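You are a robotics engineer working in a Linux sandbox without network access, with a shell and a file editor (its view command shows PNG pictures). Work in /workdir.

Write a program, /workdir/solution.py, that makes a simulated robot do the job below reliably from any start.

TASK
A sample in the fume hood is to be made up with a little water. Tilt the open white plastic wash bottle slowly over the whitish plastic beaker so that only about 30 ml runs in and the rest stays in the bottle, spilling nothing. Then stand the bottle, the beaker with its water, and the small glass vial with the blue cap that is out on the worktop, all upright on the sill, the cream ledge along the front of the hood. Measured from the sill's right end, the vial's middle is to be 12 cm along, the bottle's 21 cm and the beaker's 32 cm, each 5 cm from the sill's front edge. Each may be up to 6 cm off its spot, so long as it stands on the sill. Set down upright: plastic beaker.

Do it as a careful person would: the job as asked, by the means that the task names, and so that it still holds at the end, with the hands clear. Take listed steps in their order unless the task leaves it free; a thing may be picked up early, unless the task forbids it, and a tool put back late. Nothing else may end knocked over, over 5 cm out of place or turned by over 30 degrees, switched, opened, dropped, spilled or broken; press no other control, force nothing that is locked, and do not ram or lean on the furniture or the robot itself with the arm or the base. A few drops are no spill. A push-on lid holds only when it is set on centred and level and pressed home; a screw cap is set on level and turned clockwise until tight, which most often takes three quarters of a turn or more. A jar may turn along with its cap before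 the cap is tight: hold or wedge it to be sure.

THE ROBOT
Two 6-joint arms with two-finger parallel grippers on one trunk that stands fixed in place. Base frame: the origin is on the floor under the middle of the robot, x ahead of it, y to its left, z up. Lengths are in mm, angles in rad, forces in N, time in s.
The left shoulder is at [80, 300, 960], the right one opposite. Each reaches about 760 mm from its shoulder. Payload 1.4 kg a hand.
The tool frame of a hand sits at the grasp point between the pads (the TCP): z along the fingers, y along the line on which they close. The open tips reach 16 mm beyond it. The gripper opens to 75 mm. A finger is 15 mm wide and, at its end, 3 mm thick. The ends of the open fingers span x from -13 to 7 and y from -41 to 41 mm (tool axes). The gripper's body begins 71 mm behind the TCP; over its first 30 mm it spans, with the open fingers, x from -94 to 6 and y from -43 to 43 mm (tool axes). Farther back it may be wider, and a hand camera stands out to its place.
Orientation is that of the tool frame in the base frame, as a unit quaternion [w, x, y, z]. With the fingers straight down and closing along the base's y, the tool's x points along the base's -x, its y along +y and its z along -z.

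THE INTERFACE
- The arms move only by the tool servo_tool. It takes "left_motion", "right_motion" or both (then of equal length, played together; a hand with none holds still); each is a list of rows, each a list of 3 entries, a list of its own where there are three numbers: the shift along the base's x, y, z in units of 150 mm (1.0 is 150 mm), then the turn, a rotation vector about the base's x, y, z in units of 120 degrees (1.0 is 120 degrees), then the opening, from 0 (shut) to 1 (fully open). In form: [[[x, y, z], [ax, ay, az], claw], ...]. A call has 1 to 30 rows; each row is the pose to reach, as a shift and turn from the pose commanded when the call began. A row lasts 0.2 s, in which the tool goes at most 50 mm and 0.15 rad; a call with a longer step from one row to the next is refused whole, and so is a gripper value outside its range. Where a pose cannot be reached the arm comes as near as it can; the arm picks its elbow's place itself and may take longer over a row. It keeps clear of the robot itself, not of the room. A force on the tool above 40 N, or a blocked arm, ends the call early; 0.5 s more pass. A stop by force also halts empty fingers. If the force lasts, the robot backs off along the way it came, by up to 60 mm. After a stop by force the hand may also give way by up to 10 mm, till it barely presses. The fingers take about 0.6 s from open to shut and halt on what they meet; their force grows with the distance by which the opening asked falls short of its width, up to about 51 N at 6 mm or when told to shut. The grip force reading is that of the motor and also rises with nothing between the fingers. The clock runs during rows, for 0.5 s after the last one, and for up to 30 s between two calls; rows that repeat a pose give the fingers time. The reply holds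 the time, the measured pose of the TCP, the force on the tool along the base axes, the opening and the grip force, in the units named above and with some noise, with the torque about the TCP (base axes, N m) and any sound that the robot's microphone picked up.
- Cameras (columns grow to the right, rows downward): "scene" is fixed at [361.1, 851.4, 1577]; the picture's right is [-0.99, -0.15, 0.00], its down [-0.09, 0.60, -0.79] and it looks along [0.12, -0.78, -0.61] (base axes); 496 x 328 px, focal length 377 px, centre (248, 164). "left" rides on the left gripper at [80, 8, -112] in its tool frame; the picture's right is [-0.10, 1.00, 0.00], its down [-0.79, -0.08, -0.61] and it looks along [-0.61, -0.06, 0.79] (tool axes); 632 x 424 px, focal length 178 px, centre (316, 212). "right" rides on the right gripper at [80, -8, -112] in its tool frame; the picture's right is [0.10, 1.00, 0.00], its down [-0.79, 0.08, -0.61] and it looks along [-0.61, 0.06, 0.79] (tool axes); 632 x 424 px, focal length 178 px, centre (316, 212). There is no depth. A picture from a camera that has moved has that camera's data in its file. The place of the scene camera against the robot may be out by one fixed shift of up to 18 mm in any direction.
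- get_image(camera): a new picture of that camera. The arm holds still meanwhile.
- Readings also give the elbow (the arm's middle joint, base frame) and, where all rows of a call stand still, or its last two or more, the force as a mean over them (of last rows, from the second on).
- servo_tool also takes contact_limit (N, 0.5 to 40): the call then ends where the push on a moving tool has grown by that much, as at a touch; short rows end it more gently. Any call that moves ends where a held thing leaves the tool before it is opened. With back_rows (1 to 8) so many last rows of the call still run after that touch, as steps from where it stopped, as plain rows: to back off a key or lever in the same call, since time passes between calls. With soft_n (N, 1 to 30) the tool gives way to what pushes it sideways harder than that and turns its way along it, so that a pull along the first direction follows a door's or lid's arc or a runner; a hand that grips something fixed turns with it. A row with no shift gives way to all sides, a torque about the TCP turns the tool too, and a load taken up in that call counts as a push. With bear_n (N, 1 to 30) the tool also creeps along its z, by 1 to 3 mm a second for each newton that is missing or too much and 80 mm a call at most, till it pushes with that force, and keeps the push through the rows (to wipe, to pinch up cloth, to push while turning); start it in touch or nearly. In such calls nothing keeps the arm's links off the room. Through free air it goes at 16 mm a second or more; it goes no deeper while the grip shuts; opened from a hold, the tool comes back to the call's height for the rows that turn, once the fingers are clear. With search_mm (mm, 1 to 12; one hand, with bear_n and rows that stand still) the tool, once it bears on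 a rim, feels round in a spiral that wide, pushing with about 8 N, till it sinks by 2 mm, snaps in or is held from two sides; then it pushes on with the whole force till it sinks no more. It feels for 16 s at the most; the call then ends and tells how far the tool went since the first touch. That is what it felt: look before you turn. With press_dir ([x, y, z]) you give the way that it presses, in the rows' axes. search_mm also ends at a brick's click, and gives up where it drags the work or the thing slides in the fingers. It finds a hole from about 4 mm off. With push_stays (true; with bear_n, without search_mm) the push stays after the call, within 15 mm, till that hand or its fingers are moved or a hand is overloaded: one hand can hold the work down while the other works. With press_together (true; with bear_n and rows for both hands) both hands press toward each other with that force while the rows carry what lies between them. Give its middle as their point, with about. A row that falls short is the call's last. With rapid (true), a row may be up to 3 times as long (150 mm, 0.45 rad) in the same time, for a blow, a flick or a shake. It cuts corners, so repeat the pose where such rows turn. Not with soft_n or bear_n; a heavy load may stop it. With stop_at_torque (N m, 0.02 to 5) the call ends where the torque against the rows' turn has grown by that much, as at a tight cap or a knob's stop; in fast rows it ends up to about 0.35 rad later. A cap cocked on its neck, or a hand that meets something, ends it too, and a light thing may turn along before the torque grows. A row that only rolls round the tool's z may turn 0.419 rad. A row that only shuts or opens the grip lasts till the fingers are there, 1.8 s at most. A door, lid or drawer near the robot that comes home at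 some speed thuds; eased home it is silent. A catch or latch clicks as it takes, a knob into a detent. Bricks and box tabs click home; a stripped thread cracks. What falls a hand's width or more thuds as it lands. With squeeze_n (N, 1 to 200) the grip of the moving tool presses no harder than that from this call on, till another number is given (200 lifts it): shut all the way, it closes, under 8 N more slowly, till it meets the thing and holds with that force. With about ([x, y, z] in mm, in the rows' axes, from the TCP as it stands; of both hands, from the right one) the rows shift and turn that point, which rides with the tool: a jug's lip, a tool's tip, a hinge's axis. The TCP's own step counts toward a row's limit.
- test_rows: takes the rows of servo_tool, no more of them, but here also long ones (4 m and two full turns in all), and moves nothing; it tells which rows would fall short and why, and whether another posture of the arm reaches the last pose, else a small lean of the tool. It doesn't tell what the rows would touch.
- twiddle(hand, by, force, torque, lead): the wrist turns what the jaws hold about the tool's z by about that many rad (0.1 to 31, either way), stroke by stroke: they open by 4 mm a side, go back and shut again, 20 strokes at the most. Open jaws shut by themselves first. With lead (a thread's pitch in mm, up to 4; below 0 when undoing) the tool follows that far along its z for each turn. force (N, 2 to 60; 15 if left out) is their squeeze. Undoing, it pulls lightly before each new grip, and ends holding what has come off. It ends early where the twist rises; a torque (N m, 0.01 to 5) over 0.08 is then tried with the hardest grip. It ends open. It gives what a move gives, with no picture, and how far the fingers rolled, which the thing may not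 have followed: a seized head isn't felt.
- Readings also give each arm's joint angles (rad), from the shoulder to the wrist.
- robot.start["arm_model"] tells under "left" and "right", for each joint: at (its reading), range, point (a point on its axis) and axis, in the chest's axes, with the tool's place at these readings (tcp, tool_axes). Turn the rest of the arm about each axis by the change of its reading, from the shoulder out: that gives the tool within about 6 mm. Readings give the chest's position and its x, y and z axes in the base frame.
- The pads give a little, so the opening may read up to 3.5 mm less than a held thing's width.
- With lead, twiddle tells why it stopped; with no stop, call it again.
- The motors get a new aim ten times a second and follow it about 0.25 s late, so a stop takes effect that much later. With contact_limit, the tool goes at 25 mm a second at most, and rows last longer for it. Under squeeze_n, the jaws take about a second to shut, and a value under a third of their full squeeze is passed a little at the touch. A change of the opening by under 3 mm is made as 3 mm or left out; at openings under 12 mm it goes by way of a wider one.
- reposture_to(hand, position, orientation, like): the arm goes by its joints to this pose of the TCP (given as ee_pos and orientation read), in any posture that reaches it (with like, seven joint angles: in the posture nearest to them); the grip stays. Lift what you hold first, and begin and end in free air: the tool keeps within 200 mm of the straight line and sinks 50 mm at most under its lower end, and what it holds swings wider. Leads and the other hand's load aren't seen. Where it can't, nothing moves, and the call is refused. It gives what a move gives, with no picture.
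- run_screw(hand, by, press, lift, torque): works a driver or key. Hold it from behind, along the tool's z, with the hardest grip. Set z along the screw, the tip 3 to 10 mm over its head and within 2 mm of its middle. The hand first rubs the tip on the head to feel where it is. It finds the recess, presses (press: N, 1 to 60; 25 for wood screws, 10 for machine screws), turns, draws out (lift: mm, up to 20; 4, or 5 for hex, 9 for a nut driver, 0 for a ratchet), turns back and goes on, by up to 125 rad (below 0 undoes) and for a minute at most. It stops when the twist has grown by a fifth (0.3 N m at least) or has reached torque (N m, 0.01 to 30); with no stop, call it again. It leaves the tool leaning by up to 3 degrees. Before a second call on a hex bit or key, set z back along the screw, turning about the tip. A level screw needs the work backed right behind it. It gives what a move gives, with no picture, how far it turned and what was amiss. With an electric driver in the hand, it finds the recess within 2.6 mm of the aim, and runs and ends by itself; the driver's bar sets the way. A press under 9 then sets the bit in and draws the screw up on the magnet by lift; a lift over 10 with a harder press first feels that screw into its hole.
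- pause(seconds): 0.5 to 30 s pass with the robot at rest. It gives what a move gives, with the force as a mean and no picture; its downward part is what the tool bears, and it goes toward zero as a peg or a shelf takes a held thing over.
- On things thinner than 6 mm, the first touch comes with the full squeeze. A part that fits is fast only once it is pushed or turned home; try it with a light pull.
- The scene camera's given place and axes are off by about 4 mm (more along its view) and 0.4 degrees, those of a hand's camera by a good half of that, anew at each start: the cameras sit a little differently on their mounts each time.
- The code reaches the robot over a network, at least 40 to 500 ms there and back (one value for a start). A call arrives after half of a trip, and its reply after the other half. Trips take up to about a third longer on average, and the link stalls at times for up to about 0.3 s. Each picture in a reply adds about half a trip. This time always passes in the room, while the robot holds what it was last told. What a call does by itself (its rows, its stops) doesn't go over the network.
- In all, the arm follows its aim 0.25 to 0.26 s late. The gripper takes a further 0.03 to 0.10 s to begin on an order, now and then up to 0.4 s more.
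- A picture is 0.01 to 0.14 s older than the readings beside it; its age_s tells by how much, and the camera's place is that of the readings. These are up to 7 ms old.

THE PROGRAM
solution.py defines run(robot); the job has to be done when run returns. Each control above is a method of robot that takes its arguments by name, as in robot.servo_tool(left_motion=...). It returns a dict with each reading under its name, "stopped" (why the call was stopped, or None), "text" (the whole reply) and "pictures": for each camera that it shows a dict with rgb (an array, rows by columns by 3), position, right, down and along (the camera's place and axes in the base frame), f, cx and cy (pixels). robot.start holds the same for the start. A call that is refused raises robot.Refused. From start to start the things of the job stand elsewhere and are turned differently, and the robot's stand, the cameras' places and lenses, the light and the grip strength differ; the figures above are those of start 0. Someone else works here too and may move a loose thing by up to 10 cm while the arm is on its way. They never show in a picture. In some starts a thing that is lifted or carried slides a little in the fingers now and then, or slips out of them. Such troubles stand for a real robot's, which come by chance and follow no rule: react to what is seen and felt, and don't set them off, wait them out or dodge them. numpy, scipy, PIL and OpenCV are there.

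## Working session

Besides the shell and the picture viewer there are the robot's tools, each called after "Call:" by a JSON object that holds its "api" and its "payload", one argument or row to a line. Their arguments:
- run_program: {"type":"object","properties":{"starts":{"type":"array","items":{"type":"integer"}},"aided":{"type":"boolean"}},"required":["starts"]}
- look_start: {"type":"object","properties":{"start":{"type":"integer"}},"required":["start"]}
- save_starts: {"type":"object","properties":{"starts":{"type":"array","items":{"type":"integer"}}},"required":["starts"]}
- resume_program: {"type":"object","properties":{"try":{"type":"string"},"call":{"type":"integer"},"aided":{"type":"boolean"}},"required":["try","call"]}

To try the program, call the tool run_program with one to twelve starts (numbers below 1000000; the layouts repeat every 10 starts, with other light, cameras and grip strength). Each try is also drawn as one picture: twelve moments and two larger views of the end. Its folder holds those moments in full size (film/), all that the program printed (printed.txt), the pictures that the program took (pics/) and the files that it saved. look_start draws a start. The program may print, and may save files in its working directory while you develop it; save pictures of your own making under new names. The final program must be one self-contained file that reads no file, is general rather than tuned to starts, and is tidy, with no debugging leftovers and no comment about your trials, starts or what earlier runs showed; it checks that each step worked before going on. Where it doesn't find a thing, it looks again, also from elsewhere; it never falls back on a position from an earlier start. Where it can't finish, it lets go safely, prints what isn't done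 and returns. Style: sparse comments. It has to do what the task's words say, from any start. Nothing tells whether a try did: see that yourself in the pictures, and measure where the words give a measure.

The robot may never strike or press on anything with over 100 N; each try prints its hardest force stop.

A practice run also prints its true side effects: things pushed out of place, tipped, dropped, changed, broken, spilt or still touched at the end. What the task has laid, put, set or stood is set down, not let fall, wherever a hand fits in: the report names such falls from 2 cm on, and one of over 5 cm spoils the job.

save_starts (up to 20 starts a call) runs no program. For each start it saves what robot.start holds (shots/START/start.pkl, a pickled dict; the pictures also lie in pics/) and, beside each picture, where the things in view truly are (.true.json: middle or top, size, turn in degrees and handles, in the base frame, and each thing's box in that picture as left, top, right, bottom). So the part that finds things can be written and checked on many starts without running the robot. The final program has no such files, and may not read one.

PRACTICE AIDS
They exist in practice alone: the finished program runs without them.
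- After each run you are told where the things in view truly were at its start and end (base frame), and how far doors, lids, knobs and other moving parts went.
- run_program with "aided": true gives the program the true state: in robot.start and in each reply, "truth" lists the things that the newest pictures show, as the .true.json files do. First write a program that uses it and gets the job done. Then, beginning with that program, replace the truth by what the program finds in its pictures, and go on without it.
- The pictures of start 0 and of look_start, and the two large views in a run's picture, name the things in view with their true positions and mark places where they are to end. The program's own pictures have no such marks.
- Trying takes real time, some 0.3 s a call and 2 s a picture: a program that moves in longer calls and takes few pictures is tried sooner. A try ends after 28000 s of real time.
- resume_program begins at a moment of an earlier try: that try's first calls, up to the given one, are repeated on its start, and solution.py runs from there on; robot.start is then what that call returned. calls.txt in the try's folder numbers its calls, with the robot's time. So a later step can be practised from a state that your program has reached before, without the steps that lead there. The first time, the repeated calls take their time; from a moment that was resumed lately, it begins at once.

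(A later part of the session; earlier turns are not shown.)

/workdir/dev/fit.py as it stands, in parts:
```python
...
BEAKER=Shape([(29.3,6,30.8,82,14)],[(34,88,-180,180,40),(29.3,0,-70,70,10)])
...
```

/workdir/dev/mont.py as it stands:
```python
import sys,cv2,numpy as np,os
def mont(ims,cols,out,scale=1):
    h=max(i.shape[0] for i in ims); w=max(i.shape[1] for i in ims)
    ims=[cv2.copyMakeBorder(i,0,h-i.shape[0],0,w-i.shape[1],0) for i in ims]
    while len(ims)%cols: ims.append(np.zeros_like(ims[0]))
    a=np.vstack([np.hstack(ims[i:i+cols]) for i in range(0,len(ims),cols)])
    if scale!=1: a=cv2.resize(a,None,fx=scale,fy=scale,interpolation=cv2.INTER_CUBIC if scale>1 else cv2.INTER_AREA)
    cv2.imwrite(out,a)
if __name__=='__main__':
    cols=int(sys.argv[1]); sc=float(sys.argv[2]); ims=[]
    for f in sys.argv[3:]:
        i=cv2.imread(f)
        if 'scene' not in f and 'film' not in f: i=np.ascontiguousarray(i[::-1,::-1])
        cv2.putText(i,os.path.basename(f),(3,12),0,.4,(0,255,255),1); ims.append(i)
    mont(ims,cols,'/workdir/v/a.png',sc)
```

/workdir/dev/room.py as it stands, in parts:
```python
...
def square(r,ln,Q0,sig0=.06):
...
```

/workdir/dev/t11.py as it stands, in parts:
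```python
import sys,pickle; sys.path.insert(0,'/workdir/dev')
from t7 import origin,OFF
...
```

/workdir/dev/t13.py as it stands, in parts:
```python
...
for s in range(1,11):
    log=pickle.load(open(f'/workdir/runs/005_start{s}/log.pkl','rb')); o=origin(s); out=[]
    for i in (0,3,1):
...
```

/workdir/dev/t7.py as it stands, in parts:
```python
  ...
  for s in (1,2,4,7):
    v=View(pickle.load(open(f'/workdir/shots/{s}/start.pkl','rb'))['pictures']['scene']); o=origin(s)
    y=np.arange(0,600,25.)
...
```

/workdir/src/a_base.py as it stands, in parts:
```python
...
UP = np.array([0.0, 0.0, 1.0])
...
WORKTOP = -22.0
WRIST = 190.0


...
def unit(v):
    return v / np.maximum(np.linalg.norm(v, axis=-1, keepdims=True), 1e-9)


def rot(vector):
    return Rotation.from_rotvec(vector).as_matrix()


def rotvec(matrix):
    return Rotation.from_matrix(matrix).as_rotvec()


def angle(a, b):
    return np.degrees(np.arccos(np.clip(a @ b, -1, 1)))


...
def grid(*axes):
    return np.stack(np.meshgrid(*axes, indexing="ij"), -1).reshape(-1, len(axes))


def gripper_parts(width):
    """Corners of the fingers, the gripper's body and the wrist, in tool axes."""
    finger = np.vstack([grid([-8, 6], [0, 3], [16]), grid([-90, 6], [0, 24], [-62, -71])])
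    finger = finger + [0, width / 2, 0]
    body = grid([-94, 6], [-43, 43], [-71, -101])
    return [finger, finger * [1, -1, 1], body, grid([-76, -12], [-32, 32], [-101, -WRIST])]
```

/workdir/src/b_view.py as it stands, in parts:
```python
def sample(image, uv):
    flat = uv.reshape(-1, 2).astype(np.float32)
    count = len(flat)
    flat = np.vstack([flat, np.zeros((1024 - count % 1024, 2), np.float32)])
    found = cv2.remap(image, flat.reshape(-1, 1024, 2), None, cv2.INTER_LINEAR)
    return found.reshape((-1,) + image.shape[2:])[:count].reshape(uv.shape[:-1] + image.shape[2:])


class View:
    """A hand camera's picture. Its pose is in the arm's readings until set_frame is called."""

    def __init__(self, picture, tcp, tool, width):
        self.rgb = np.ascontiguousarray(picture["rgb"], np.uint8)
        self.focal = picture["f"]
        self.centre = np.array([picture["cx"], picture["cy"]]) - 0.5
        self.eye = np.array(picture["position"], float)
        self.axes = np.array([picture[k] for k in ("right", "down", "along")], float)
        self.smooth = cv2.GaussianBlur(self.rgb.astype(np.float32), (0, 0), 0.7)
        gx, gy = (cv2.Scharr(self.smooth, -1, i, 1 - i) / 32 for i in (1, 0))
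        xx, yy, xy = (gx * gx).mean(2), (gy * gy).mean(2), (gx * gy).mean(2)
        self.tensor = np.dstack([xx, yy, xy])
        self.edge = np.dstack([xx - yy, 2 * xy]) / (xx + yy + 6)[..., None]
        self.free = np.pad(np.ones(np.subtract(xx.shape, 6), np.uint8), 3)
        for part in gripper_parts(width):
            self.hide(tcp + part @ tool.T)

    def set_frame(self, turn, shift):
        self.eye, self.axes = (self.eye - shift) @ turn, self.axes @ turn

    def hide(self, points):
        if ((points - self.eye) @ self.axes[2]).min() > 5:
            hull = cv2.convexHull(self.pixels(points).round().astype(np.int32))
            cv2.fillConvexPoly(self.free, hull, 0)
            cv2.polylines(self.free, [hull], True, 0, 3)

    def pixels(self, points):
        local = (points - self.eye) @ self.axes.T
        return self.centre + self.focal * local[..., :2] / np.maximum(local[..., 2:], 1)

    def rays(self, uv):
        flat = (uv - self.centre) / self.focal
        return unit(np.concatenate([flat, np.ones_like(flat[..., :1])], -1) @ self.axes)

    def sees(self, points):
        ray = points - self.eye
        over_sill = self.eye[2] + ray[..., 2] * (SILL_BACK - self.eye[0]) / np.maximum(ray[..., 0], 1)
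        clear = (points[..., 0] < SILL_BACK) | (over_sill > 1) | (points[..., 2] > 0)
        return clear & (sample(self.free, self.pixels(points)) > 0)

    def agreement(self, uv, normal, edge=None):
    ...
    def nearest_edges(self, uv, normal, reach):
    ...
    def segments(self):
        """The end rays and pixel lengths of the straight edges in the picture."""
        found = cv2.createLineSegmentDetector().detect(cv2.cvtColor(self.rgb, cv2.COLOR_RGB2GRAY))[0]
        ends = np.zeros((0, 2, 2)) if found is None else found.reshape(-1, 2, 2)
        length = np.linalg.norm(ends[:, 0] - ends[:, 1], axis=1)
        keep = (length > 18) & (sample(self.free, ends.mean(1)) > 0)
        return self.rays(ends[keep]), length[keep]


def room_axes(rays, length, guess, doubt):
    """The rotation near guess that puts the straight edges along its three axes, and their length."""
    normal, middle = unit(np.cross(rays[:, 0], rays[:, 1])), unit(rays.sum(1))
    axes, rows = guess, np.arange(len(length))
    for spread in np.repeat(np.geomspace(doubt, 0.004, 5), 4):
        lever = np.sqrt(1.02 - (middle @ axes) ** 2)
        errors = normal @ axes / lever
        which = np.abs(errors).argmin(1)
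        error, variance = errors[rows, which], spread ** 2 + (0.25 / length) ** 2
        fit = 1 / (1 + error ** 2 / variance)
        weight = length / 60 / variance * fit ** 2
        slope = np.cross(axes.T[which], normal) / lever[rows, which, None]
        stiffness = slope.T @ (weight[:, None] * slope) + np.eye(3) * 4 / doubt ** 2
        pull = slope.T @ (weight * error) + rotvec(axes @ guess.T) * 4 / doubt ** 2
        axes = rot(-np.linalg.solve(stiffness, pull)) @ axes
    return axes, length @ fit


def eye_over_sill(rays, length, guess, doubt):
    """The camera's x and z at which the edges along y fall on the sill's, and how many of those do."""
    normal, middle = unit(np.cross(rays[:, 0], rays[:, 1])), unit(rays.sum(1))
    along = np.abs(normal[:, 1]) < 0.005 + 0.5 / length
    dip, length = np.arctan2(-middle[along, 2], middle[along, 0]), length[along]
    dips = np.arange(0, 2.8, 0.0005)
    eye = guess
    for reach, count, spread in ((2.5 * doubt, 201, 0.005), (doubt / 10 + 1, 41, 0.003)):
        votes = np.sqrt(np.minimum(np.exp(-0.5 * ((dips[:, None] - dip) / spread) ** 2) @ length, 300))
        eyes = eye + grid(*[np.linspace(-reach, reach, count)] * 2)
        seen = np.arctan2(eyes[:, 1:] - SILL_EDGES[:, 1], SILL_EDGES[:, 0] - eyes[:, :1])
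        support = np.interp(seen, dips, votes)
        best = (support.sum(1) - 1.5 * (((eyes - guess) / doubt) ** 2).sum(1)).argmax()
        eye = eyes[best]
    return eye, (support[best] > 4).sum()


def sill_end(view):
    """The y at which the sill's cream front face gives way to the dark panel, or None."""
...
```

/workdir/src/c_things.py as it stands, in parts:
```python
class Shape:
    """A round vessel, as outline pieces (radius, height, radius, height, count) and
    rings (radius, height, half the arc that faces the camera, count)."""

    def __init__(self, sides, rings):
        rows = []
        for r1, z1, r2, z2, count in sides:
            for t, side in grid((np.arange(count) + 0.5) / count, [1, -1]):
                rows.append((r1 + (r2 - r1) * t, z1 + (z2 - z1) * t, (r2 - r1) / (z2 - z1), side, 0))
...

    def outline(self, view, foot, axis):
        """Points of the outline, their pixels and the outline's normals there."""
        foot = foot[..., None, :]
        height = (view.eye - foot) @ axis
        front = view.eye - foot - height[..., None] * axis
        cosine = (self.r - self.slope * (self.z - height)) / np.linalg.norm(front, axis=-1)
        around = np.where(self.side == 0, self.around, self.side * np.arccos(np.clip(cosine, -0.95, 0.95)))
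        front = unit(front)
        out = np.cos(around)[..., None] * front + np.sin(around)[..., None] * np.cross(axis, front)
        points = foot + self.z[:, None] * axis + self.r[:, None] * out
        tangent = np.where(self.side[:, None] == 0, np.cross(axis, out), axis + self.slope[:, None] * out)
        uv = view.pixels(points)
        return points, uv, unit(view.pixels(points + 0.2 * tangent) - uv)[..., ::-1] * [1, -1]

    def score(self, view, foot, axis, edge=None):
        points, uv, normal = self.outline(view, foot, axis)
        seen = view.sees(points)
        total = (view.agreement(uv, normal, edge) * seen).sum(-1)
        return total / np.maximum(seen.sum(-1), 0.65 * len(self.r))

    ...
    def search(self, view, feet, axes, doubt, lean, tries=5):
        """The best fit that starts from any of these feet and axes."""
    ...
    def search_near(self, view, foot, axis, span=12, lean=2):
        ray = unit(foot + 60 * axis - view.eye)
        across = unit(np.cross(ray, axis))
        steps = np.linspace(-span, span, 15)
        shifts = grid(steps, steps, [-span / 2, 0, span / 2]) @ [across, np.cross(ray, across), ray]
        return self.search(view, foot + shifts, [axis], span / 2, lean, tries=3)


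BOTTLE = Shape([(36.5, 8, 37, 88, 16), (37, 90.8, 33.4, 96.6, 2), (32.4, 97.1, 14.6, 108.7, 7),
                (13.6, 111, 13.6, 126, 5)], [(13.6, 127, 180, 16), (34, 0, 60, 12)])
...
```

View /workdir/v/a.png

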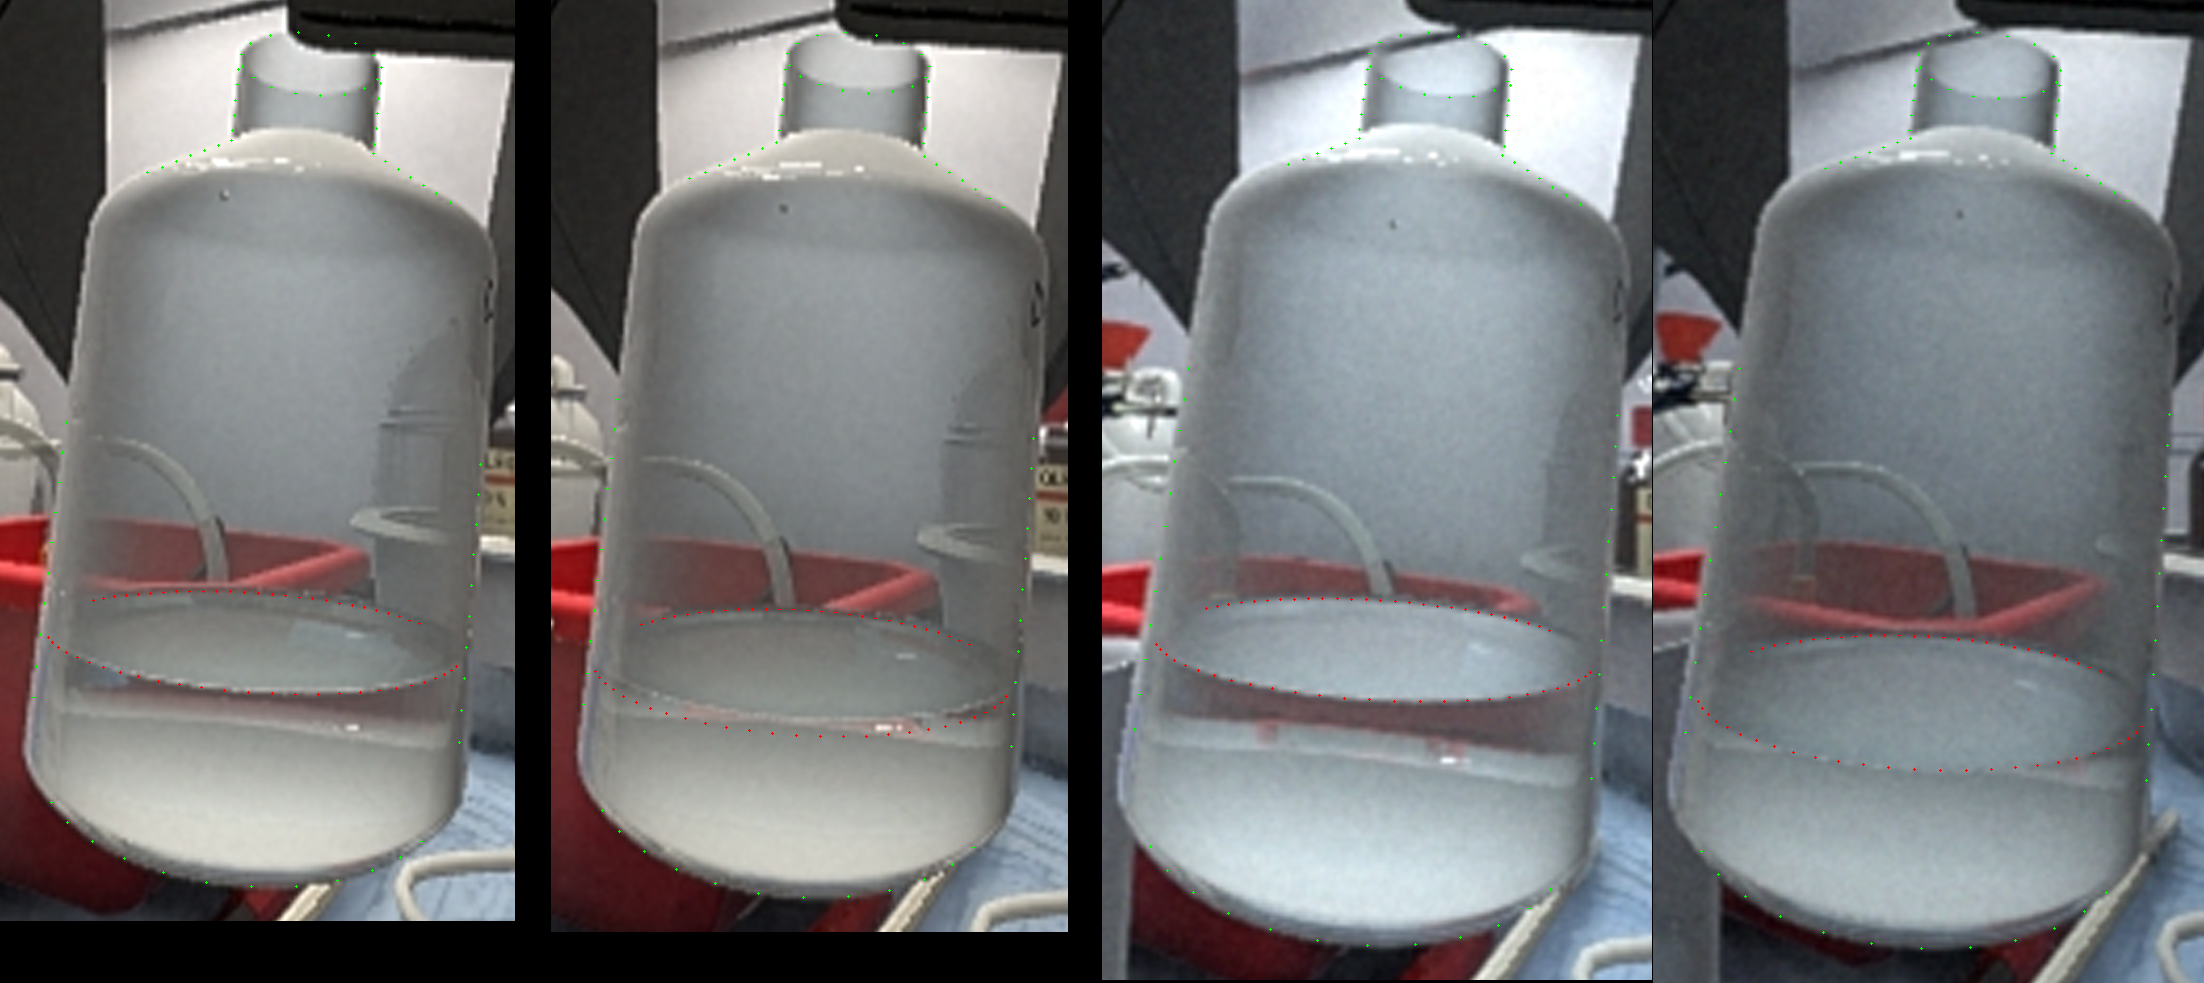

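```bash
cd /workdir; python3 - <<'EOF'
s=open('src/b_view.py').read()
a=s.index('class View:'); b=s.index('    def pixels(')
s=s[:a]+'''class View:
    """A hand camera's picture, with the gripper masked out."""

    def __init__(self, picture, tcp, tool, width):
        self.rgb = np.ascontiguousarray(picture["rgb"], np.uint8)
        self.focal, self.width = picture["f"], width
        self.centre = np.array([picture["cx"], picture["cy"]]) - 0.5
        self.mount = (picture["position"] - tcp) @ tool
        self.mount_axes = np.array([picture[k] for k in ("right", "down", "along")]) @ tool
        self.set_tool(tcp, tool)
        self.smooth = cv2.GaussianBlur(self.rgb.astype(np.float32), (0, 0), 0.7)
        gx, gy = (cv2.Scharr(self.smooth, -1, i, 1 - i) / 32 for i in (1, 0))
        xx, yy, xy = (gx * gx).mean(2), (gy * gy).mean(2), (gx * gy).mean(2)
        self.tensor = np.dstack([xx, yy, xy])
        self.edge = np.dstack([xx - yy, 2 * xy]) / (xx + yy + 6)[..., None]
        self.mask = np.pad(np.full(np.subtract(xx.shape, 6), FREE, np.uint8), 3)
        for part, kind in zip(gripper_parts(width), (FINGER, FINGER, HIDDEN, HIDDEN)):
            self.hide(tcp + part @ tool.T, kind)

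    def set_tool(self, tcp, tool):
        self.tcp, self.tool = tcp, tool
        self.eye, self.axes = tcp + tool @ self.mount, self.mount_axes @ tool.T

    def hide(self, points, kind=HIDDEN):
        hull = cv2.convexHull(self.pixels(points).round().astype(np.int32))
        cv2.fillConvexPoly(self.mask, hull, kind)
        cv2.polylines(self.mask, [hull], True, kind, 3)

'''+s[b:]
s=s.replace('''        return clear & (sample(self.free, self.pixels(points)) > 0)
''','''        between = np.abs((points - self.tcp) @ self.tool[:, 1]) < self.width / 2 + 1
        return clear & (sample(self.mask, self.pixels(points)) >= np.where(between, FINGER, FREE))
''').replace("(sample(self.free, ends.mean(1)) > 0)","(sample(self.mask, ends.mean(1)) == FREE)")
s=s.replace('''    """The rotation near guess that puts the straight edges along its three axes, and their length."""''','''    """The rotation near guess that puts the straight edges along its axes, and their length along each."""''').replace("    return axes, length @ fit\n","    return axes, np.bincount(which, length * fit, 3)\n")
s=s.replace('''and how many of those do."""''','''and the dips of those that do."""''').replace("    return eye, (support[best] > 4).sum()\n","    return eye, seen[best, support[best] > 4]\n")
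open('src/b_view.py','w').write(s)
s=open('src/a_base.py').read().replace("WRIST = 190.0\n","HIDDEN, FINGER, FREE = 0, 1, 2\n").replace("[-101, -WRIST]","[-101, -190]")
open('src/a_base.py','w').write(s)
EOF
cat > src/d_arm.py <<'EOF'
class Arm:
    """One arm. Each look refines its joints' zero errors and the hood's place against it."""

    JOINTS = [0, 1, 3, 4, 5, 6]
    FRICTION = np.array([3.5, 9, 9.5, 8, 5.5, 5]) / 1e3
    GIVE = np.array([15, 15, 15, 95, 95, 95]) / 1e6

    def __init__(self, robot, hand):
        self.robot, self.hand = robot, hand
        model, chest = robot.start["arm_model"][hand], np.array(robot.start["chest position"])
        self.axes = unit(np.array(model["axis"])[self.JOINTS])
        self.points = np.array(model["point"])[self.JOINTS] + chest
        self.zero = np.array(model["at"])[self.JOINTS]
        self.low, self.high = np.array(model["range"])[self.JOINTS].T
        self.low[2] = 0.26
        self.zero_tcp = np.array(model["tcp"]) + chest
        self.zero_tool = Rotation.from_matrix(np.array(model["tool_axes"]).T).as_matrix()
        self.errors, self.origin = np.zeros(6), np.zeros(3)
        self.doubt = np.diag(np.square([0.2, 0.015, 0.02, 0.035, 0.035, 0.035, 300, 300, 300]))
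        self.bias, self.load, self.claw = np.zeros(6), 0.0, 1.0
        self.read(robot.start)
        self.aim = self.chain(self.q)[:2]

    def chain(self, q):
        tool, shift, axes, points = np.eye(3), np.zeros(3), [], []
        for turn, axis, point in zip(rot(self.axes * (q - self.zero)[:, None]), self.axes, self.points):
            axes.append(tool @ axis)
            points.append(tool @ point + shift)
            shift, tool = shift + tool @ (point - turn @ point), tool @ turn
        return tool @ self.zero_tcp + shift, tool @ self.zero_tool, np.array(axes), np.array(points)

    def solve(self, tcp, tool, q, errors=0.0):
        for _ in range(30):
            at, facing, axes, points = self.chain(q + errors)
            gap = np.r_[tcp - at, 200 * rotvec(tool @ facing.T)]
            miss = np.linalg.norm(gap)
            if miss < 0.02:
                break
            slope = np.hstack([np.cross(axes, at - points), 200 * axes])
            step = np.linalg.solve(slope @ slope.T + (1 + miss) * np.eye(6), slope @ gap)
            q = np.clip(q + step / max(1, 2 * np.abs(step).max()), self.low, self.high)
        return q, miss

    def joints_for(self, tcp, tool, q):
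        return self.solve(tcp + self.origin, tool, q, self.errors)

    def pose(self, q=None):
        tcp, tool = self.chain((self.q if q is None else q) + self.errors)[:2]
        return tcp - self.origin, tool

    def read(self, reply):
        w, x, y, z = reply[self.hand + "_orientation"]
        self.reading = np.array(reply[self.hand + "_ee_pos"]), Rotation.from_quat([x, y, z, w]).as_matrix()
        self.q = self.solve(*self.reading, np.array(reply[self.hand + "_joint angles"])[self.JOINTS])[0]
        self.width = reply[self.hand + "_width"]

    def picture(self):
        view = View(self.robot.get_image(camera=self.hand)["pictures"][self.hand], *self.reading, self.width)
        view.set_tool(*self.pose())
        return view

    def correct(self, view, turns, shifts, gaps, spreads):
        """Kalman step: the camera has to turn about turns, and shift along shifts, by gaps."""
        axes, points = self.chain(self.q + self.errors)[2:]
        slope = np.hstack([np.array(turns) @ axes.T + shifts @ np.cross(axes, view.eye + self.origin - points).T,
                           -np.array(shifts)])
        gain = self.doubt @ slope.T @ np.linalg.inv(slope @ self.doubt @ slope.T + np.diag(np.square(spreads)))
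        change = gain @ gaps
        self.errors, self.origin = self.errors + change[:6], self.origin + change[6:]
        self.doubt = self.doubt - gain @ slope @ self.doubt
        view.set_tool(*self.pose())

    def align(self, view, turn_doubt=0.03, shift_doubt=8):
        """Square the view with the room and set it against the sill; gives the number of sill edges seen."""
        self.doubt = self.doubt + np.diag(np.square([0.001, 0.002, 0.002, 0.005, 0.004, 0.004, 0.5, 0.5, 0.5]))
        rays, length = view.segments()
        if len(length) < 10:
            return 0
        axes, support = room_axes(rays, length, np.eye(3), turn_doubt)
        spreads = 0.002 + 1.5 / (support.sum() - support + 1)
        self.correct(view, np.eye(3), np.zeros((3, 3)), -rotvec(axes), spreads)
        eye, dips = eye_over_sill(rays @ axes, length, view.eye[[0, 2]], shift_doubt)
        if len(dips):
            across = np.c_[np.sin(dips), 0 * dips, np.cos(dips)]
            self.correct(view, 0 * across, across, across[:, [0, 2]] @ (eye - view.eye[[0, 2]]), [1.0] * len(dips))
        return len(dips)

    def look(self):
        view = self.picture()
        self.align(view)
        return view


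EOF
cat > dev/loc.py <<'EOF'
import sys,pickle,glob; sys.path.insert(0,'/workdir/dev')
exec(''.join(open(f).read() for f in sorted(glob.glob('/workdir/src/[a-e]_*.py'))))
from mont import mont
np.set_printoptions(precision=1,suppress=True,linewidth=170)
OFF={0:(0,0),1:(0,0),2:(-100,50),3:(-100,0),4:(-50,0),5:(-100,50),6:(-100,0),7:(-50,0),8:(-100,0),9:(-50,0)}
def origin(s): return np.array([505+OFF[s%10][0],-260+OFF[s%10][1],918.])
def truth(s): return dict(bottle=np.array([147,125,-22.]) if s%10==1 else np.array([143,106,-22.]),beaker=np.array([135.3,291.5,-20]),vial=np.array([215,120,-22.]))
def draw(v,uvs,box=None,s=4,flip=True,cols=((0,255,0),(0,0,255),(255,0,255),(0,255,255)),text=''):
    al=np.vstack(uvs)
    if box is None: box=np.r_[np.maximum(al.min(0)-8,0),np.minimum(al.max(0)+8,v.rgb.shape[1::-1])]
    x0,y0,x1,y1=box
    M=np.array([[s,0,-s*x0],[0,s,-s*y0]],float)
    im=cv2.warpAffine(np.ascontiguousarray(v.rgb[...,::-1]),M,(int((x1-x0)*s),int((y1-y0)*s)),flags=cv2.INTER_CUBIC)
    for j,u in enumerate(uvs):
        for p in u: cv2.circle(im,(int(round((p[0]-x0)*s)),int(round((p[1]-y0)*s))),1,cols[j%len(cols)],-1)
    im=np.ascontiguousarray(im[::-1,::-1]) if flip else im
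    cv2.putText(im,text,(3,12),0,.42,(0,255,255),1); return im
class Fake:
    def __init__(s,st): s.start=pickle.load(open(f'/workdir/shots/{st%20}/start.pkl','rb'))
    def get_image(s,camera): return {'pictures':{camera:s.pic}}
def replay(arm,e):
    arm.robot.pic=e['pic']
    if 'state' in e: arm.read(e['state'])
    else: arm.reading=(e['p'],e['R']); arm.q=e['q']; arm.width=e['w']
    return arm.picture()
EOF
cat > dev/t14.py <<'EOF'
from loc import *
def survey(s):
    log=pickle.load(open(f'/workdir/runs/005_start{s}/log.pkl','rb')); rb=Fake(s); A={h:Arm(rb,h) for h in('left','right')}; out={}
    for i,e in enumerate(log):
        if e['cam']=='scene': continue
        a=A[e['cam']]
        if i==0:
            a.origin=np.array([450,-200,900.]); v=replay(a,e); n=a.align(v,.08,100); y=sill_end(v); a.correct(v,np.zeros((1,3)),np.array([[0,1.,0]]),[-y],[4])
        elif i==1:
            a.origin=origin(s); a.doubt=np.diag(np.square([.03,.015,.02,.035,.035,.035,20,8,8])); v=replay(a,e); n=a.align(v,.08,25)
        else: v=replay(a,e); n=a.align(v)
        v.n=n; out[e['cam'][0]+e['tag'][0]]=v
    return out,A
def run6(s):
    log=pickle.load(open(f'/workdir/runs/006_start{s}/log.pkl','rb')); a=Arm(Fake(s),'right'); out={}
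    a.origin=origin(s); a.doubt=np.diag(np.square([.03,.015,.02,.035,.035,.035,20,8,8]))
    for i,e in enumerate(log):
        if e['cam']=='scene': continue
        v=replay(a,e); p0,R0=v.tcp,v.tool; v.n=a.align(v,*((.08,25) if i==0 else ())); v.e=e; v.jump=(v.tcp-p0,np.degrees(rotvec(v.tool@R0.T))); out[i]=v
    return out,a
if __name__=='__main__':
  b=unit(np.array([-.035,.125,1]))
  for s in range(1,11):
    V,A=survey(s); o=[]
    for t in ('rm','ro','lm','ln'):
        P,a,sc=BEAKER.search_near(V[t],truth(s)['beaker']+5*UP,b,18,5); o.append('%s%d %s %.2f'%(t,V[t].n,(P-truth(s)['beaker']).round().astype(int),sc))
    print(s,*o,np.degrees(A['right'].errors),A['right'].origin-origin(s))
  for s in (0,3):
    V,a=run6(s)
    for i in (0,1,2,4,5,6,10,11,12,18,31,35,36,40,45,46,48): print(s,V[i].e['tag'],V[i].n,*V[i].jump)
EOF
cd dev; time python3 t14.py
```

```text
1 rm4 [-2  8  5] 0.83 ro4 [-4  5  7] 0.90 lm4 [ 0 -4  4] 0.80 ln4 [-3 -3  5] 0.91 [ 0.9  0.2 -0.4  0.1  0.7 -3.2] [ 3.6 -2.5  3.1]
2 rm4 [0 3 4] 0.86 ro4 [-4  4  6] 0.90 lm4 [ 0 -4  4] 0.82 ln4 [-4  0  5] 0.88 [ 0.4  0.4  0.4 -0.5  0.7  1.7] [ 8.4  0.1 -3.2]
3 rm4 [-1  4  4] 0.85 ro4 [-4  1  6] 0.90 lm4 [ 0 -2  4] 0.84 ln4 [-2 -1  5] 0.93 [ 0.3 -0.1 -0.7 -1.8 -0.9  1.2] [8.3 2.6 3.2]
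4 rm4 [-1  4  4] 0.80 ro4 [-5  5  7] 0.90 lm4 [ 1 -7  3] 0.80 ln4 [-3 -3  6] 0.88 [ 1.2  0.3 -0.3  1.6  1.6 -2.3] [-5.2 -0.5  1.5]
5 rm4 [-2  2  4] 0.84 ro4 [-4  4  6] 0.91 lm4 [ 1 -9  3] 0.82 ln4 [-2 -3  6] 0.91 [ 1.1 -0.2  0.1  0.2  0.3  0.1] [-0.8 -1.   1. ]
6 rm4 [-2  1  4] 0.83 ro4 [-4  3  6] 0.90 lm4 [ -3 -10   6] 0.81 ln4 [ -3 -11   6] 0.91 [ 0.8  0.2  0.2 -1.   1.  -0.9] [10.   2.6  0.5]
7 rm4 [-2  5  5] 0.76 ro4 [-5  6  8] 0.89 lm4 [-2 -2  5] 0.80 ln4 [-2 -1  5] 0.87 [ 0.7  0.2 -0.9  3.2 -1.3 -1.3] [-16.6   4.4   5.6]
8 rm4 [-1  3  4] 0.82 ro4 [-4  2  6] 0.91 lm4 [ 0 -8  3] 0.84 ln3 [-2 -6  5] 0.88 [ 0.8  0.  -0.6  1.1  1.1 -2.3] [-1.9  0.8  3.3]
9 rm4 [ 0 -6  3] 0.86 ro4 [-3 -3  5] 0.89 lm4 [ 1 -4  4] 0.83 ln4 [-2 -1  6] 0.92 [ 0.3  0.5 -0.2  2.   1.   5.6] [-0.3  4.7  1.2]
10 rm4 [-2 -2  5] 0.85 ro3 [-5  2  7] 0.89 lm4 [-1 -2  4] 0.80 ln4 [-2 -2  5] 0.90 [ 0.2  0.3 -0.6  0.6  0.4  2.3] [-1.1  2.7  1.6]
0 mid 4 [ 3.9 -2.9 -3.2] [ 1.4  0.6 -1.5]
0 in110 2 [-0.6  3.6  0.5] [0.2 0.1 0.1]
0 in60 1 [-0.2 -0.5  0.6] [-0.1  0.   0. ]
0 in-3 1 [-0.1 -0.8  0. ] [-0.   0.  -0.2]
0 lift 1 [-0.4  0.8 -0.4] [-0.1  0.1  0.3]
0 level0 1 [-0.7  0.7 -0.7] [-0.1  0.1 -0.3]
0 45 2 [ 0.7  3.8 -4.2] [-0.  0.  0.]
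0 80 4 [-2.9  8.8  4.1] [ 0.1 -0.5  0.1]
0 86 4 [-0.   0.7  1.7] [ 0.1 -0.2  0.1]
0 93 4 [-0.5 -0.2  2.3] [ 0.  -0.2 -0.1]
0 102 2 [0.1 0.1 0.2] [ 0. -0.  0.]
0 86 3 [-2.1 -1.   3.3] [ 0.2 -0.3 -0.1]
0 level1 1 [-1.2 -1.  -1.8] [-0.   0.2 -0. ]
0 above 3 [ 0.8  0.2 -0.8] [ 0.1  0.1 -0.1]
0 down 2 [ 0.4 -0.   0.8] [ 0.1 -0.1 -0. ]
0 open 2 [ 0.6  0.  -0.6] [-0.  -0.1 -0. ]
0 out 4 [1.  0.1 0.5] [ 0.   0.  -0.1]
3 mid 4 [-1.6  9.7  5.6] [ 2.8 -1.9  0.5]
3 in110 2 [-0.7 -3.3  0.6] [-0.1 -0.3 -0.1]
3 in60 2 [-1.6  0.1  1.6] [ 0.   0.1 -0. ]
3 in-3 1 [-0.4  1.1 -0.2] [0.2 0.1 0.3]
3 lift 1 [-0.6 -0.  -0.6] [-0.   0.1 -0. ]
3 level0 1 [-0.4 -0.  -0.3] [-0.1  0.  -0.2]
3 45 2 [-1.3 -1.1  2.1] [-0.2  0.  -0.2]
3 80 3 [-0.1  0.3  0.5] [ 0.1 -0.1 -0. ]
3 86 4 [-0.1 -0.1  0.3] [-0. -0. -0.]
3 93 4 [ 0.2 -0.2  3.1] [-0.  -0.2  0. ]
3 102 1 [-1.9 -0.1 -1.9] [ 0.  -0.1 -0.2]
3 86 4 [ 2.9  0.3 -2.3] [0.1 0.  0. ]
3 level1 1 [0.9 2.6 0.4] [-0.2  0.3  0.2]
3 above 4 [ 1.8 -0.1  0.3] [ 0.2  0.1 -0.2]
3 down 3 [0.2 0.  0.3] [ 0. -0.  0.]
3 open 4 [-0.1 -0.1 -0. ] [-0.   0.1  0. ]
3 out 4 [ 0.6 -0.2 -0.6] [-0.  0. -0.]
real	0m19.105s
user	0m17.943s
sys	0m1.473s
```

```bash
cd /workdir; cat > dev/t17.py <<'EOF'
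from t14 import *
np.set_printoptions(precision=2,suppress=True,linewidth=170)
def mk(x): return Shape([(x[0],8,37,87,18),(x[1],92,x[2],96,2),(x[3],98,x[4],108,6),(x[5],111,x[5],125,5)],[(x[6],127,180,18),(x[7],x[8],62,16)])
x=np.array([36.8,36.5,33.6,31,15.6,13.6,13.4,35,.5]); D=[]
for s in (0,3):
    V,a=run6(s); at=np.array([-np.cos(np.radians(28)),0,-np.sin(np.radians(28))]); ft=-74*at
    for i in (1,2,3,4,5,6,9,10,11,18,31,36,40,46,47):
        v=V[i]; S=mk(x)
        if i<5: P,a,sc=S.search_near(v,truth(s)['bottle'],UP,14,1)
        else: P,a,sc=S.search_near(v,v.tcp+v.tool@ft if i<47 else P,v.tool@at if i<46 else UP,8,5); ft,at=(P-v.tcp)@v.tool,a@v.tool
        D.append([s,v,P,a,sc,i<5 or i>=46])
for it in range(3):
    S=mk(x); M=[]
    for s,v,P,a,sc,st in D:
        X,uv,n=S.outline(v,P,a); q,w=v.nearest_edges(uv,n,2); M.append((q,n,w*v.sees(X)*(sc>.5)))
    def ps(d,y):
        e1=unit(np.cross(d[3],[1,2,3.])); return d[2]+y[:3],unit(d[3]+y[3]/60*e1+y[4]/60*np.cross(d[3],e1))
    def res(z):
        S=mk(z); r=[]
        for k,(d,(q,n,w)) in enumerate(zip(D,M)):
            y=z[9+5*k:14+5*k]; P,a=ps(d,y); r+=[((S.outline(d[1],P,a)[1]-q)*n).sum(1)*w*2,y/10,a[:2]*57*d[5]]
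        return np.concatenate(r)
    z=least_squares(res,np.r_[x,np.zeros(5*len(D))],loss='soft_l1',max_nfev=8).x; x=z[:9]; print(x)
    for k,d in enumerate(D): d[2],d[3]=ps(d,z[9+5*k:14+5*k])
S=mk(x); ims=[]
for s,v,P,a,sc,st in D:
    t=v.e['truth'].get('wash bottle',{}); at=a@v.tool
    print(s,v.e['tag'],'%.2f'%S.score(v,P,a),(P+74*a-v.tcp)@v.tool,'pitch %.1f'%np.degrees(np.arctan2(-at[2],-at[0])),'tilt %.1f'%angle(a,UP),t.get('tilt'),(P+63.5*a+origin(s)-t.get('centre',0)).round())
    if v.e['tag'] in ('level1','in35'): X,u,n=S.outline(v,P,a); ims.append(draw(v,[u[v.sees(X)]],s=4))
mont(ims,4,'/workdir/v/a.png')
EOF
cd dev; time python3 t17.py
```

```text
[36.84 37.19 33.57 31.89 15.71 13.29 13.23 35.67  3.01]
[36.9  37.19 33.81 32.17 15.88 13.23 13.18 35.93  3.63]
[36.93 37.11 34.01 32.29 15.94 13.19 13.18 36.16  3.99]
0 in110 0.74 [  2.13  -2.43 108.44] pitch 29.6 tilt 2.6 0 [ 4. -3. -3.]
0 in60 0.66 [ 6.19  3.26 55.5 ] pitch 33.5 tilt 1.4 0 [ 0. -3. -2.]
0 in35 0.73 [ 4.5   2.78 32.85] pitch 33.4 tilt 0.9 0 [-0. -1. -2.]
0 in-3 0.81 [-0.46 -0.13 -0.77] pitch 31.3 tilt 0.5 0 [-1. -1. -2.]
0 lift 0.78 [-1.17 -0.86 -0.33] pitch 30.2 tilt 3.0 2 [-1. -1. -0.]
0 level0 0.71 [-1.15 -0.62  0.24] pitch 32.4 tilt 6.0 4 [-0. -0. -1.]
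0 level0 0.75 [ 0.48 -0.88 -0.04] pitch 33.4 tilt 6.8 4 [-0. -1. -3.]
0 45 0.66 [-1.07 -0.92 -0.45] pitch 32.9 tilt 41.2 42 [ 1.  2. -3.]
0 80 0.70 [ 0.44 -1.16 -0.97] pitch 31.8 tilt 74.3 75 [-4.  8.  4.]
0 93 0.60 [-1.32 -2.04  1.47] pitch 33.4 tilt 87.8 89 [-0.  8.  6.]
0 102 0.56 [-1.6  -1.97  1.73] pitch 33.3 tilt 96.9 98 [0. 9. 7.]
0 level1 0.77 [ 3.02 -0.77  0.13] pitch 34.9 tilt 9.1 6 [-2.  5. -1.]
0 above 0.82 [ 1.02 -0.64  0.18] pitch 33.6 tilt 5.2 4 [-0.  6.  1.]
0 open 0.77 [-7.83  0.12  7.94] pitch 29.0 tilt 2.3 0 [ 0.  6. -2.]
0 out 0.79 [-39.86   0.85  39.64] pitch 32.6 tilt 0.6 0 [2. 6. 1.]
3 in110 0.68 [ -1.09   3.12 109.14] pitch 31.1 tilt 0.5 0 [ 4.  2. -3.]
3 in60 0.69 [ 3.62  7.08 58.34] pitch 26.1 tilt 0.3 0 [ 0.  4. -3.]
3 in35 0.76 [ 1.81  1.21 35.89] pitch 26.8 tilt 0.1 0 [ 0.  4. -2.]
3 in-3 0.77 [ 7.54  1.6  -0.82] pitch 27.1 tilt 0.3 0 [ 0.  3. -2.]
3 lift 0.77 [ 6.43  0.37 -0.06] pitch 28.0 tilt 1.4 3 [ 1.  3. -1.]
3 level0 0.69 [7.56 0.66 1.05] pitch 29.4 tilt 6.4 4 [ 1.  4. -2.]
3 level0 0.70 [7.1  0.87 0.74] pitch 29.9 tilt 7.0 4 [ 1.  4. -3.]
3 45 0.66 [ 7.25  0.67 -0.63] pitch 28.7 tilt 42.0 43 [-2.  1.  1.]
3 80 0.76 [ 9.09  0.27 -1.13] pitch 27.4 tilt 75.5 76 [-2. -2.  5.]
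3 93 0.73 [ 9.14  0.65 -0.57] pitch 27.6 tilt 89.0 90 [-3. -0.  3.]
3 102 0.75 [ 9.23  0.62 -0.79] pitch 27.9 tilt 98.3 99 [-8.  1.  6.]
3 level1 0.71 [6.86 0.72 0.44] pitch 29.7 tilt 6.3 4 [ 0.  7. -1.]
3 above 0.78 [ 6.54  1.08 -0.37] pitch 27.1 tilt 1.1 2 [-2.  8.  1.]
3 open 0.72 [7.06 2.11 1.43] pitch 27.0 tilt 1.6 0 [0. 9. 1.]
3 out 0.78 [30.1  -0.34 44.04] pitch 24.1 tilt 0.6 0 [-0.  7.  0.]
real	0m36.457s
user	0m39.121s
sys	0m1.462s
```

View /workdir/v/a.png

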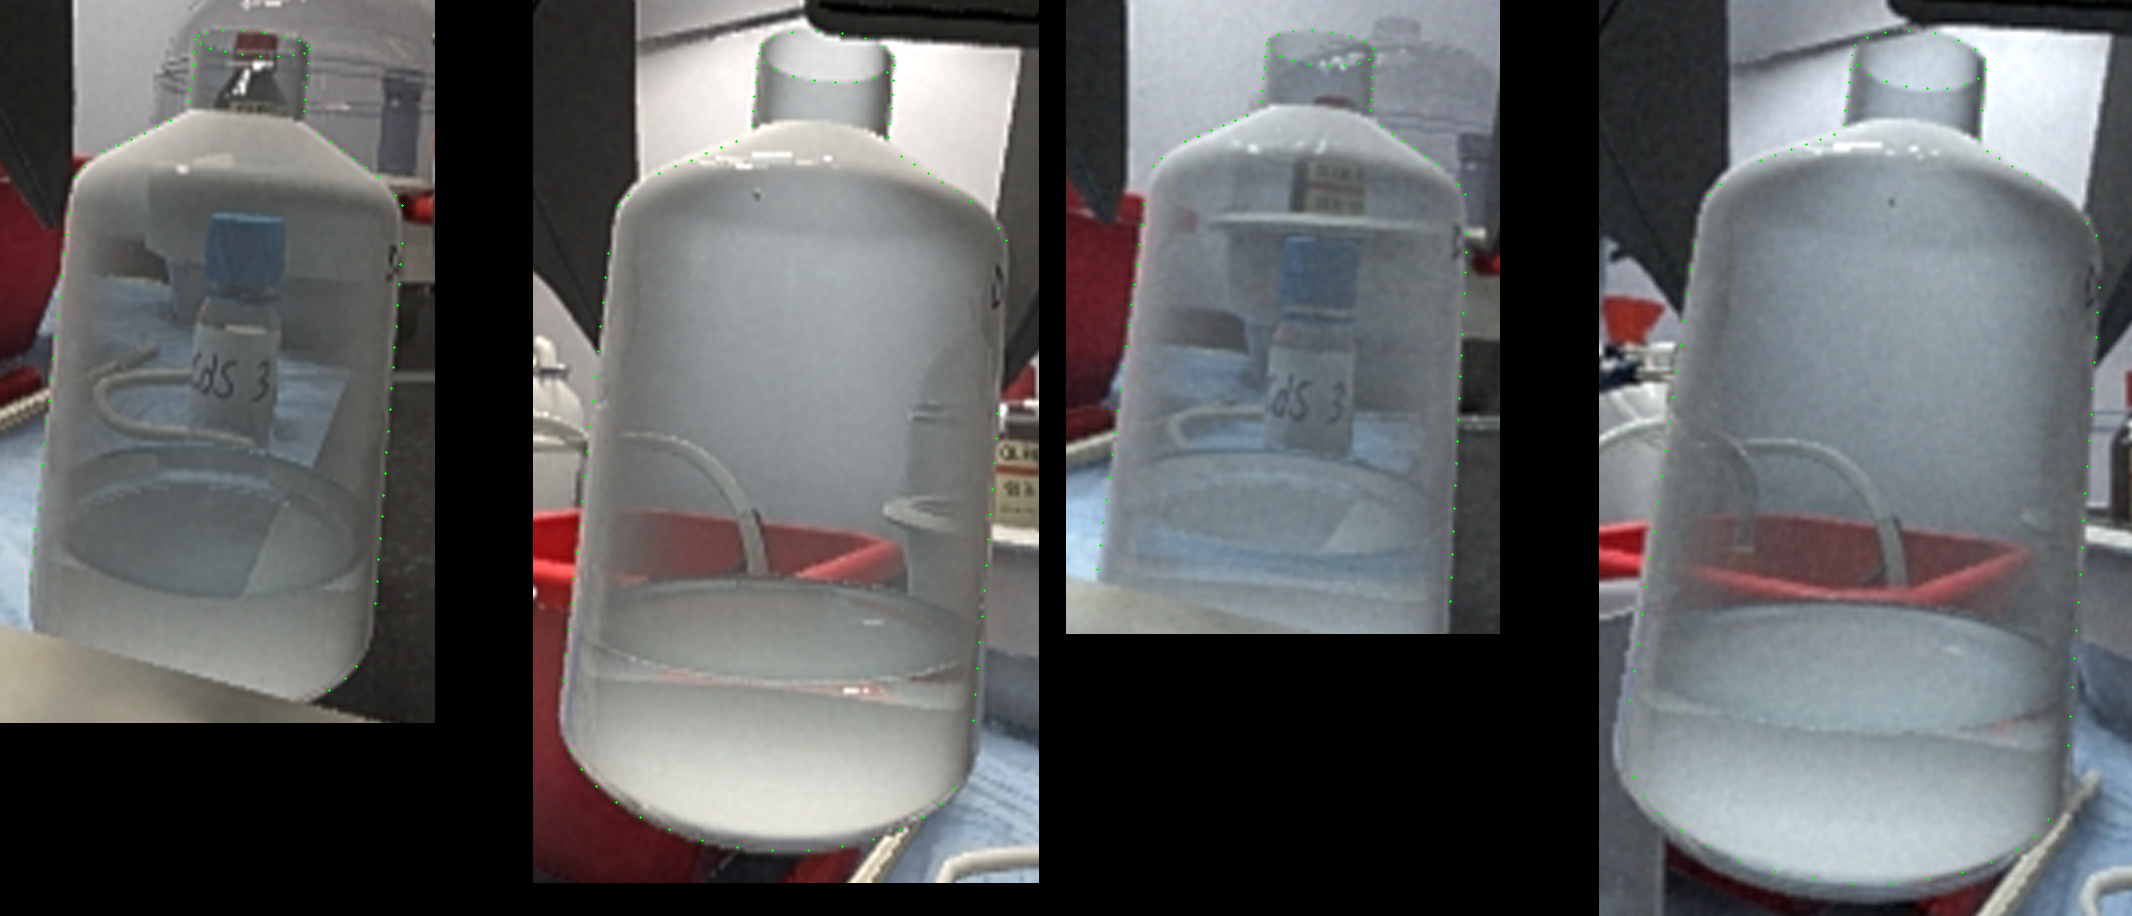

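```bash
cd /workdir
python3 - <<'EOF'
s=open('src/c_things.py').read()
a=s.index('class Shape:'); b=s.index('    def outline(')
s=s[:a]+'''class Vessel:
    """A round thing. Its outline is made of sides (radius, height, radius, height, count) and
    rings (radius, height, half the arc that faces the camera, count)."""

    def __init__(self, name, sides, rings, spot, hold, pitch, opening, squeeze, weight, lean=1.0):
        self.name, self.spot, self.lean = name, np.array([50.0, spot, 0]), lean
        self.hold, self.pitch, self.opening, self.squeeze, self.weight = hold, pitch, opening, squeeze, weight
        rows = []
        for r1, z1, r2, z2, count in sides:
            for t, side in grid((np.arange(count) + 0.5) / count, [1, -1]):
                rows.append((r1 + (r2 - r1) * t, z1 + (z2 - z1) * t, (r2 - r1) / (z2 - z1), side, 0))
        for r, z, arc, count in rings:
            rows += [(r, z, 0, 0, np.radians(arc) * ((2 * i + 1) / count - 1)) for i in range(count)]
        self.r, self.z, self.slope, self.side, self.around = np.array(rows).T
        self.radius, self.height = self.r.max(), self.z.max()

'''+s[b:s.index('BOTTLE = ')].rstrip()+'''

    def search_everywhere(self, view):
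        feet = np.vstack([grid(np.arange(SILL_BACK + self.radius - 8, 340, 4), np.arange(20, 440, 3), [WORKTOP]),
                          grid(np.arange(12, SILL_BACK, 4), np.arange(20, 440, 3), [0])])
        feet = feet[view.sees(feet + 0.85 * self.height * UP)]
        if self is VIAL:
            red, green, blue = sample(view.smooth, view.pixels(feet + 74 * UP)).T
            feet = feet[(blue - red > 0.25 * (blue + red) + 5) & (green - red > 0.35 * (blue - red))]
        if not len(feet):
            return self.spot, UP, 0.0
        axes = [UP]
        if self.lean > 3:
            axes += [unit(UP + 0.1 * np.array(way)) for way in ((1, 0, 0), (-1, 0, 0), (0, 1, 0), (0, -1, 0))]
        return self.search(view, feet, axes, np.array([6, 6, 3]), self.lean, tries=8)


BOTTLE = Vessel("wash bottle",
                [(36.9, 8, 37, 87, 18), (37, 92, 33.9, 96, 2), (32.2, 98, 15.9, 108, 6), (13.2, 111, 13.2, 125, 5)],
                [(13.2, 127, 180, 18), (35.6, 2, 62, 12)],
                spot=210, hold=72, pitch=25, opening=75, squeeze=25, weight=1.1)
BEAKER = Vessel("beaker", [(29.3, 10, 30.8, 86, 14)], [(34, 92, 180, 40), (29.3, 4, 70, 10)],
                spot=320, hold=58, pitch=34, opening=75, squeeze=15, weight=0.5, lean=6.0)
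VIAL = Vessel("vial", [(13.5, 4, 13.5, 55, 8), (12.5, 64, 12.5, 82, 5)],
              [(12.5, 84, 180, 12), (12.5, 63, 75, 6), (13, 0, 70, 6)],
              spot=120, hold=60, pitch=32, opening=55, squeeze=20, weight=0.25)


'''
open('src/c_things.py','w').write(s)
EOF
cat > dev/t18.py <<'EOF'
from t14 import *
import time
for s in range(1,11):
    V,A=survey(s); o=[]
    for n,S,tags in (('bottle',BOTTLE,'rm lm'),('beaker',BEAKER,'rm lm'),('vial',VIAL,'rm ln')):
        for t in tags.split():
            t0=time.time(); P,a,sc=S.search_everywhere(V[t]); d=np.linalg.norm(P-truth(s)[n])
            o.append('%s %s %.2f%s'%(n[:2],t,sc,' %d'%d if d<20 else ' X%s'%P.round().astype(int)))
    print(s,' | '.join(o))
for n,S in (('bottle',BOTTLE),('beaker',BEAKER),('vial',VIAL)):
    t0=time.time(); S.search_everywhere(V['rm']); print(n,time.time()-t0)
EOF
cd dev; time python3 t18.py; grep -ho '"name": "[^"]*"' ../shots/*/pics/*.true.json | sort | uniq -c | sort -rn | awk '{$2="";printf "%s;",$0}'
```

```text
1 bo rm 0.57 9 | bo lm 0.45 X[212 369 -20] | be rm 0.83 8 | be lm 0.80 4 | vi rm 0.23 X[ 45 428   0] | vi ln 0.45 X[192 147 -22]
2 bo rm 0.71 5 | bo lm 0.63 12 | be rm 0.86 3 | be lm 0.82 5 | vi rm 0.22 X[ 45 423  -1] | vi ln 0.63 11
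3 bo rm 0.71 7 | bo lm 0.65 3 | be rm 0.85 3 | be lm 0.84 3 | vi rm 0.20 X[ 44 411   2] | vi ln 0.61 9
4 bo rm 0.71 7 | bo lm 0.59 3 | be rm 0.80 3 | be lm 0.80 7 | vi rm 0.24 X[ 48 413   1] | vi ln 0.63 17
5 bo rm 0.74 6 | bo lm 0.62 16 | be rm 0.84 2 | be lm 0.83 10 | vi rm 0.27 X[ 46 421  -1] | vi ln 0.56 13
6 bo rm 0.71 6 | bo lm 0.64 7 | be rm 0.83 1 | be lm 0.81 11 | vi rm 0.20 X[ 42 414   0] | vi ln 0.63 X[227  94 -26]
7 bo rm 0.71 8 | bo lm 0.59 9 | be rm 0.77 5 | be lm 0.80 3 | vi rm 0.23 X[ 42 415   2] | vi ln 0.63 14
8 bo rm 0.71 8 | bo lm 0.67 10 | be rm 0.82 3 | be lm 0.84 8 | vi rm 0.19 X[ 41 413   3] | vi ln 0.62 9
9 bo rm 0.66 8 | bo lm 0.63 9 | be rm 0.86 7 | be lm 0.83 4 | vi rm 0.20 X[ 43 409   1] | vi ln 0.65 14
10 bo rm 0.65 4 | bo lm 0.62 2 | be rm 0.86 3 | be lm 0.80 3 | vi rm 0.22 X[ 50 415   0] | vi ln 0.63 X[229 103 -28]
bottle 0.523456335067749
beaker 1.3558199405670166
vial 0.25668835639953613
60  "water feed hose";60  "wash bottle";60  "steel cannula";60  "sample vial";60  "plastic beaker";60  "pink sill note";60  "hood sill";60  "blue retort stand";57  "stirrer knob";54  "nitrogen knob";51  "mantle plug";42  "three-neck flask";42  "mantle socket switch";42  "mantle cord";36  "heating mantle";30  "large joint clip";30  "foil collar";30  "desiccator tube";27  "rubber septum";12  "packing slab";12  "mantle minus key";6  "small joint clip";3  "side clamp";3  "side clamp jaw";3  "mantle plus key";
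real	0m55.675s
user	0m55.732s
sys	0m1.109s
```

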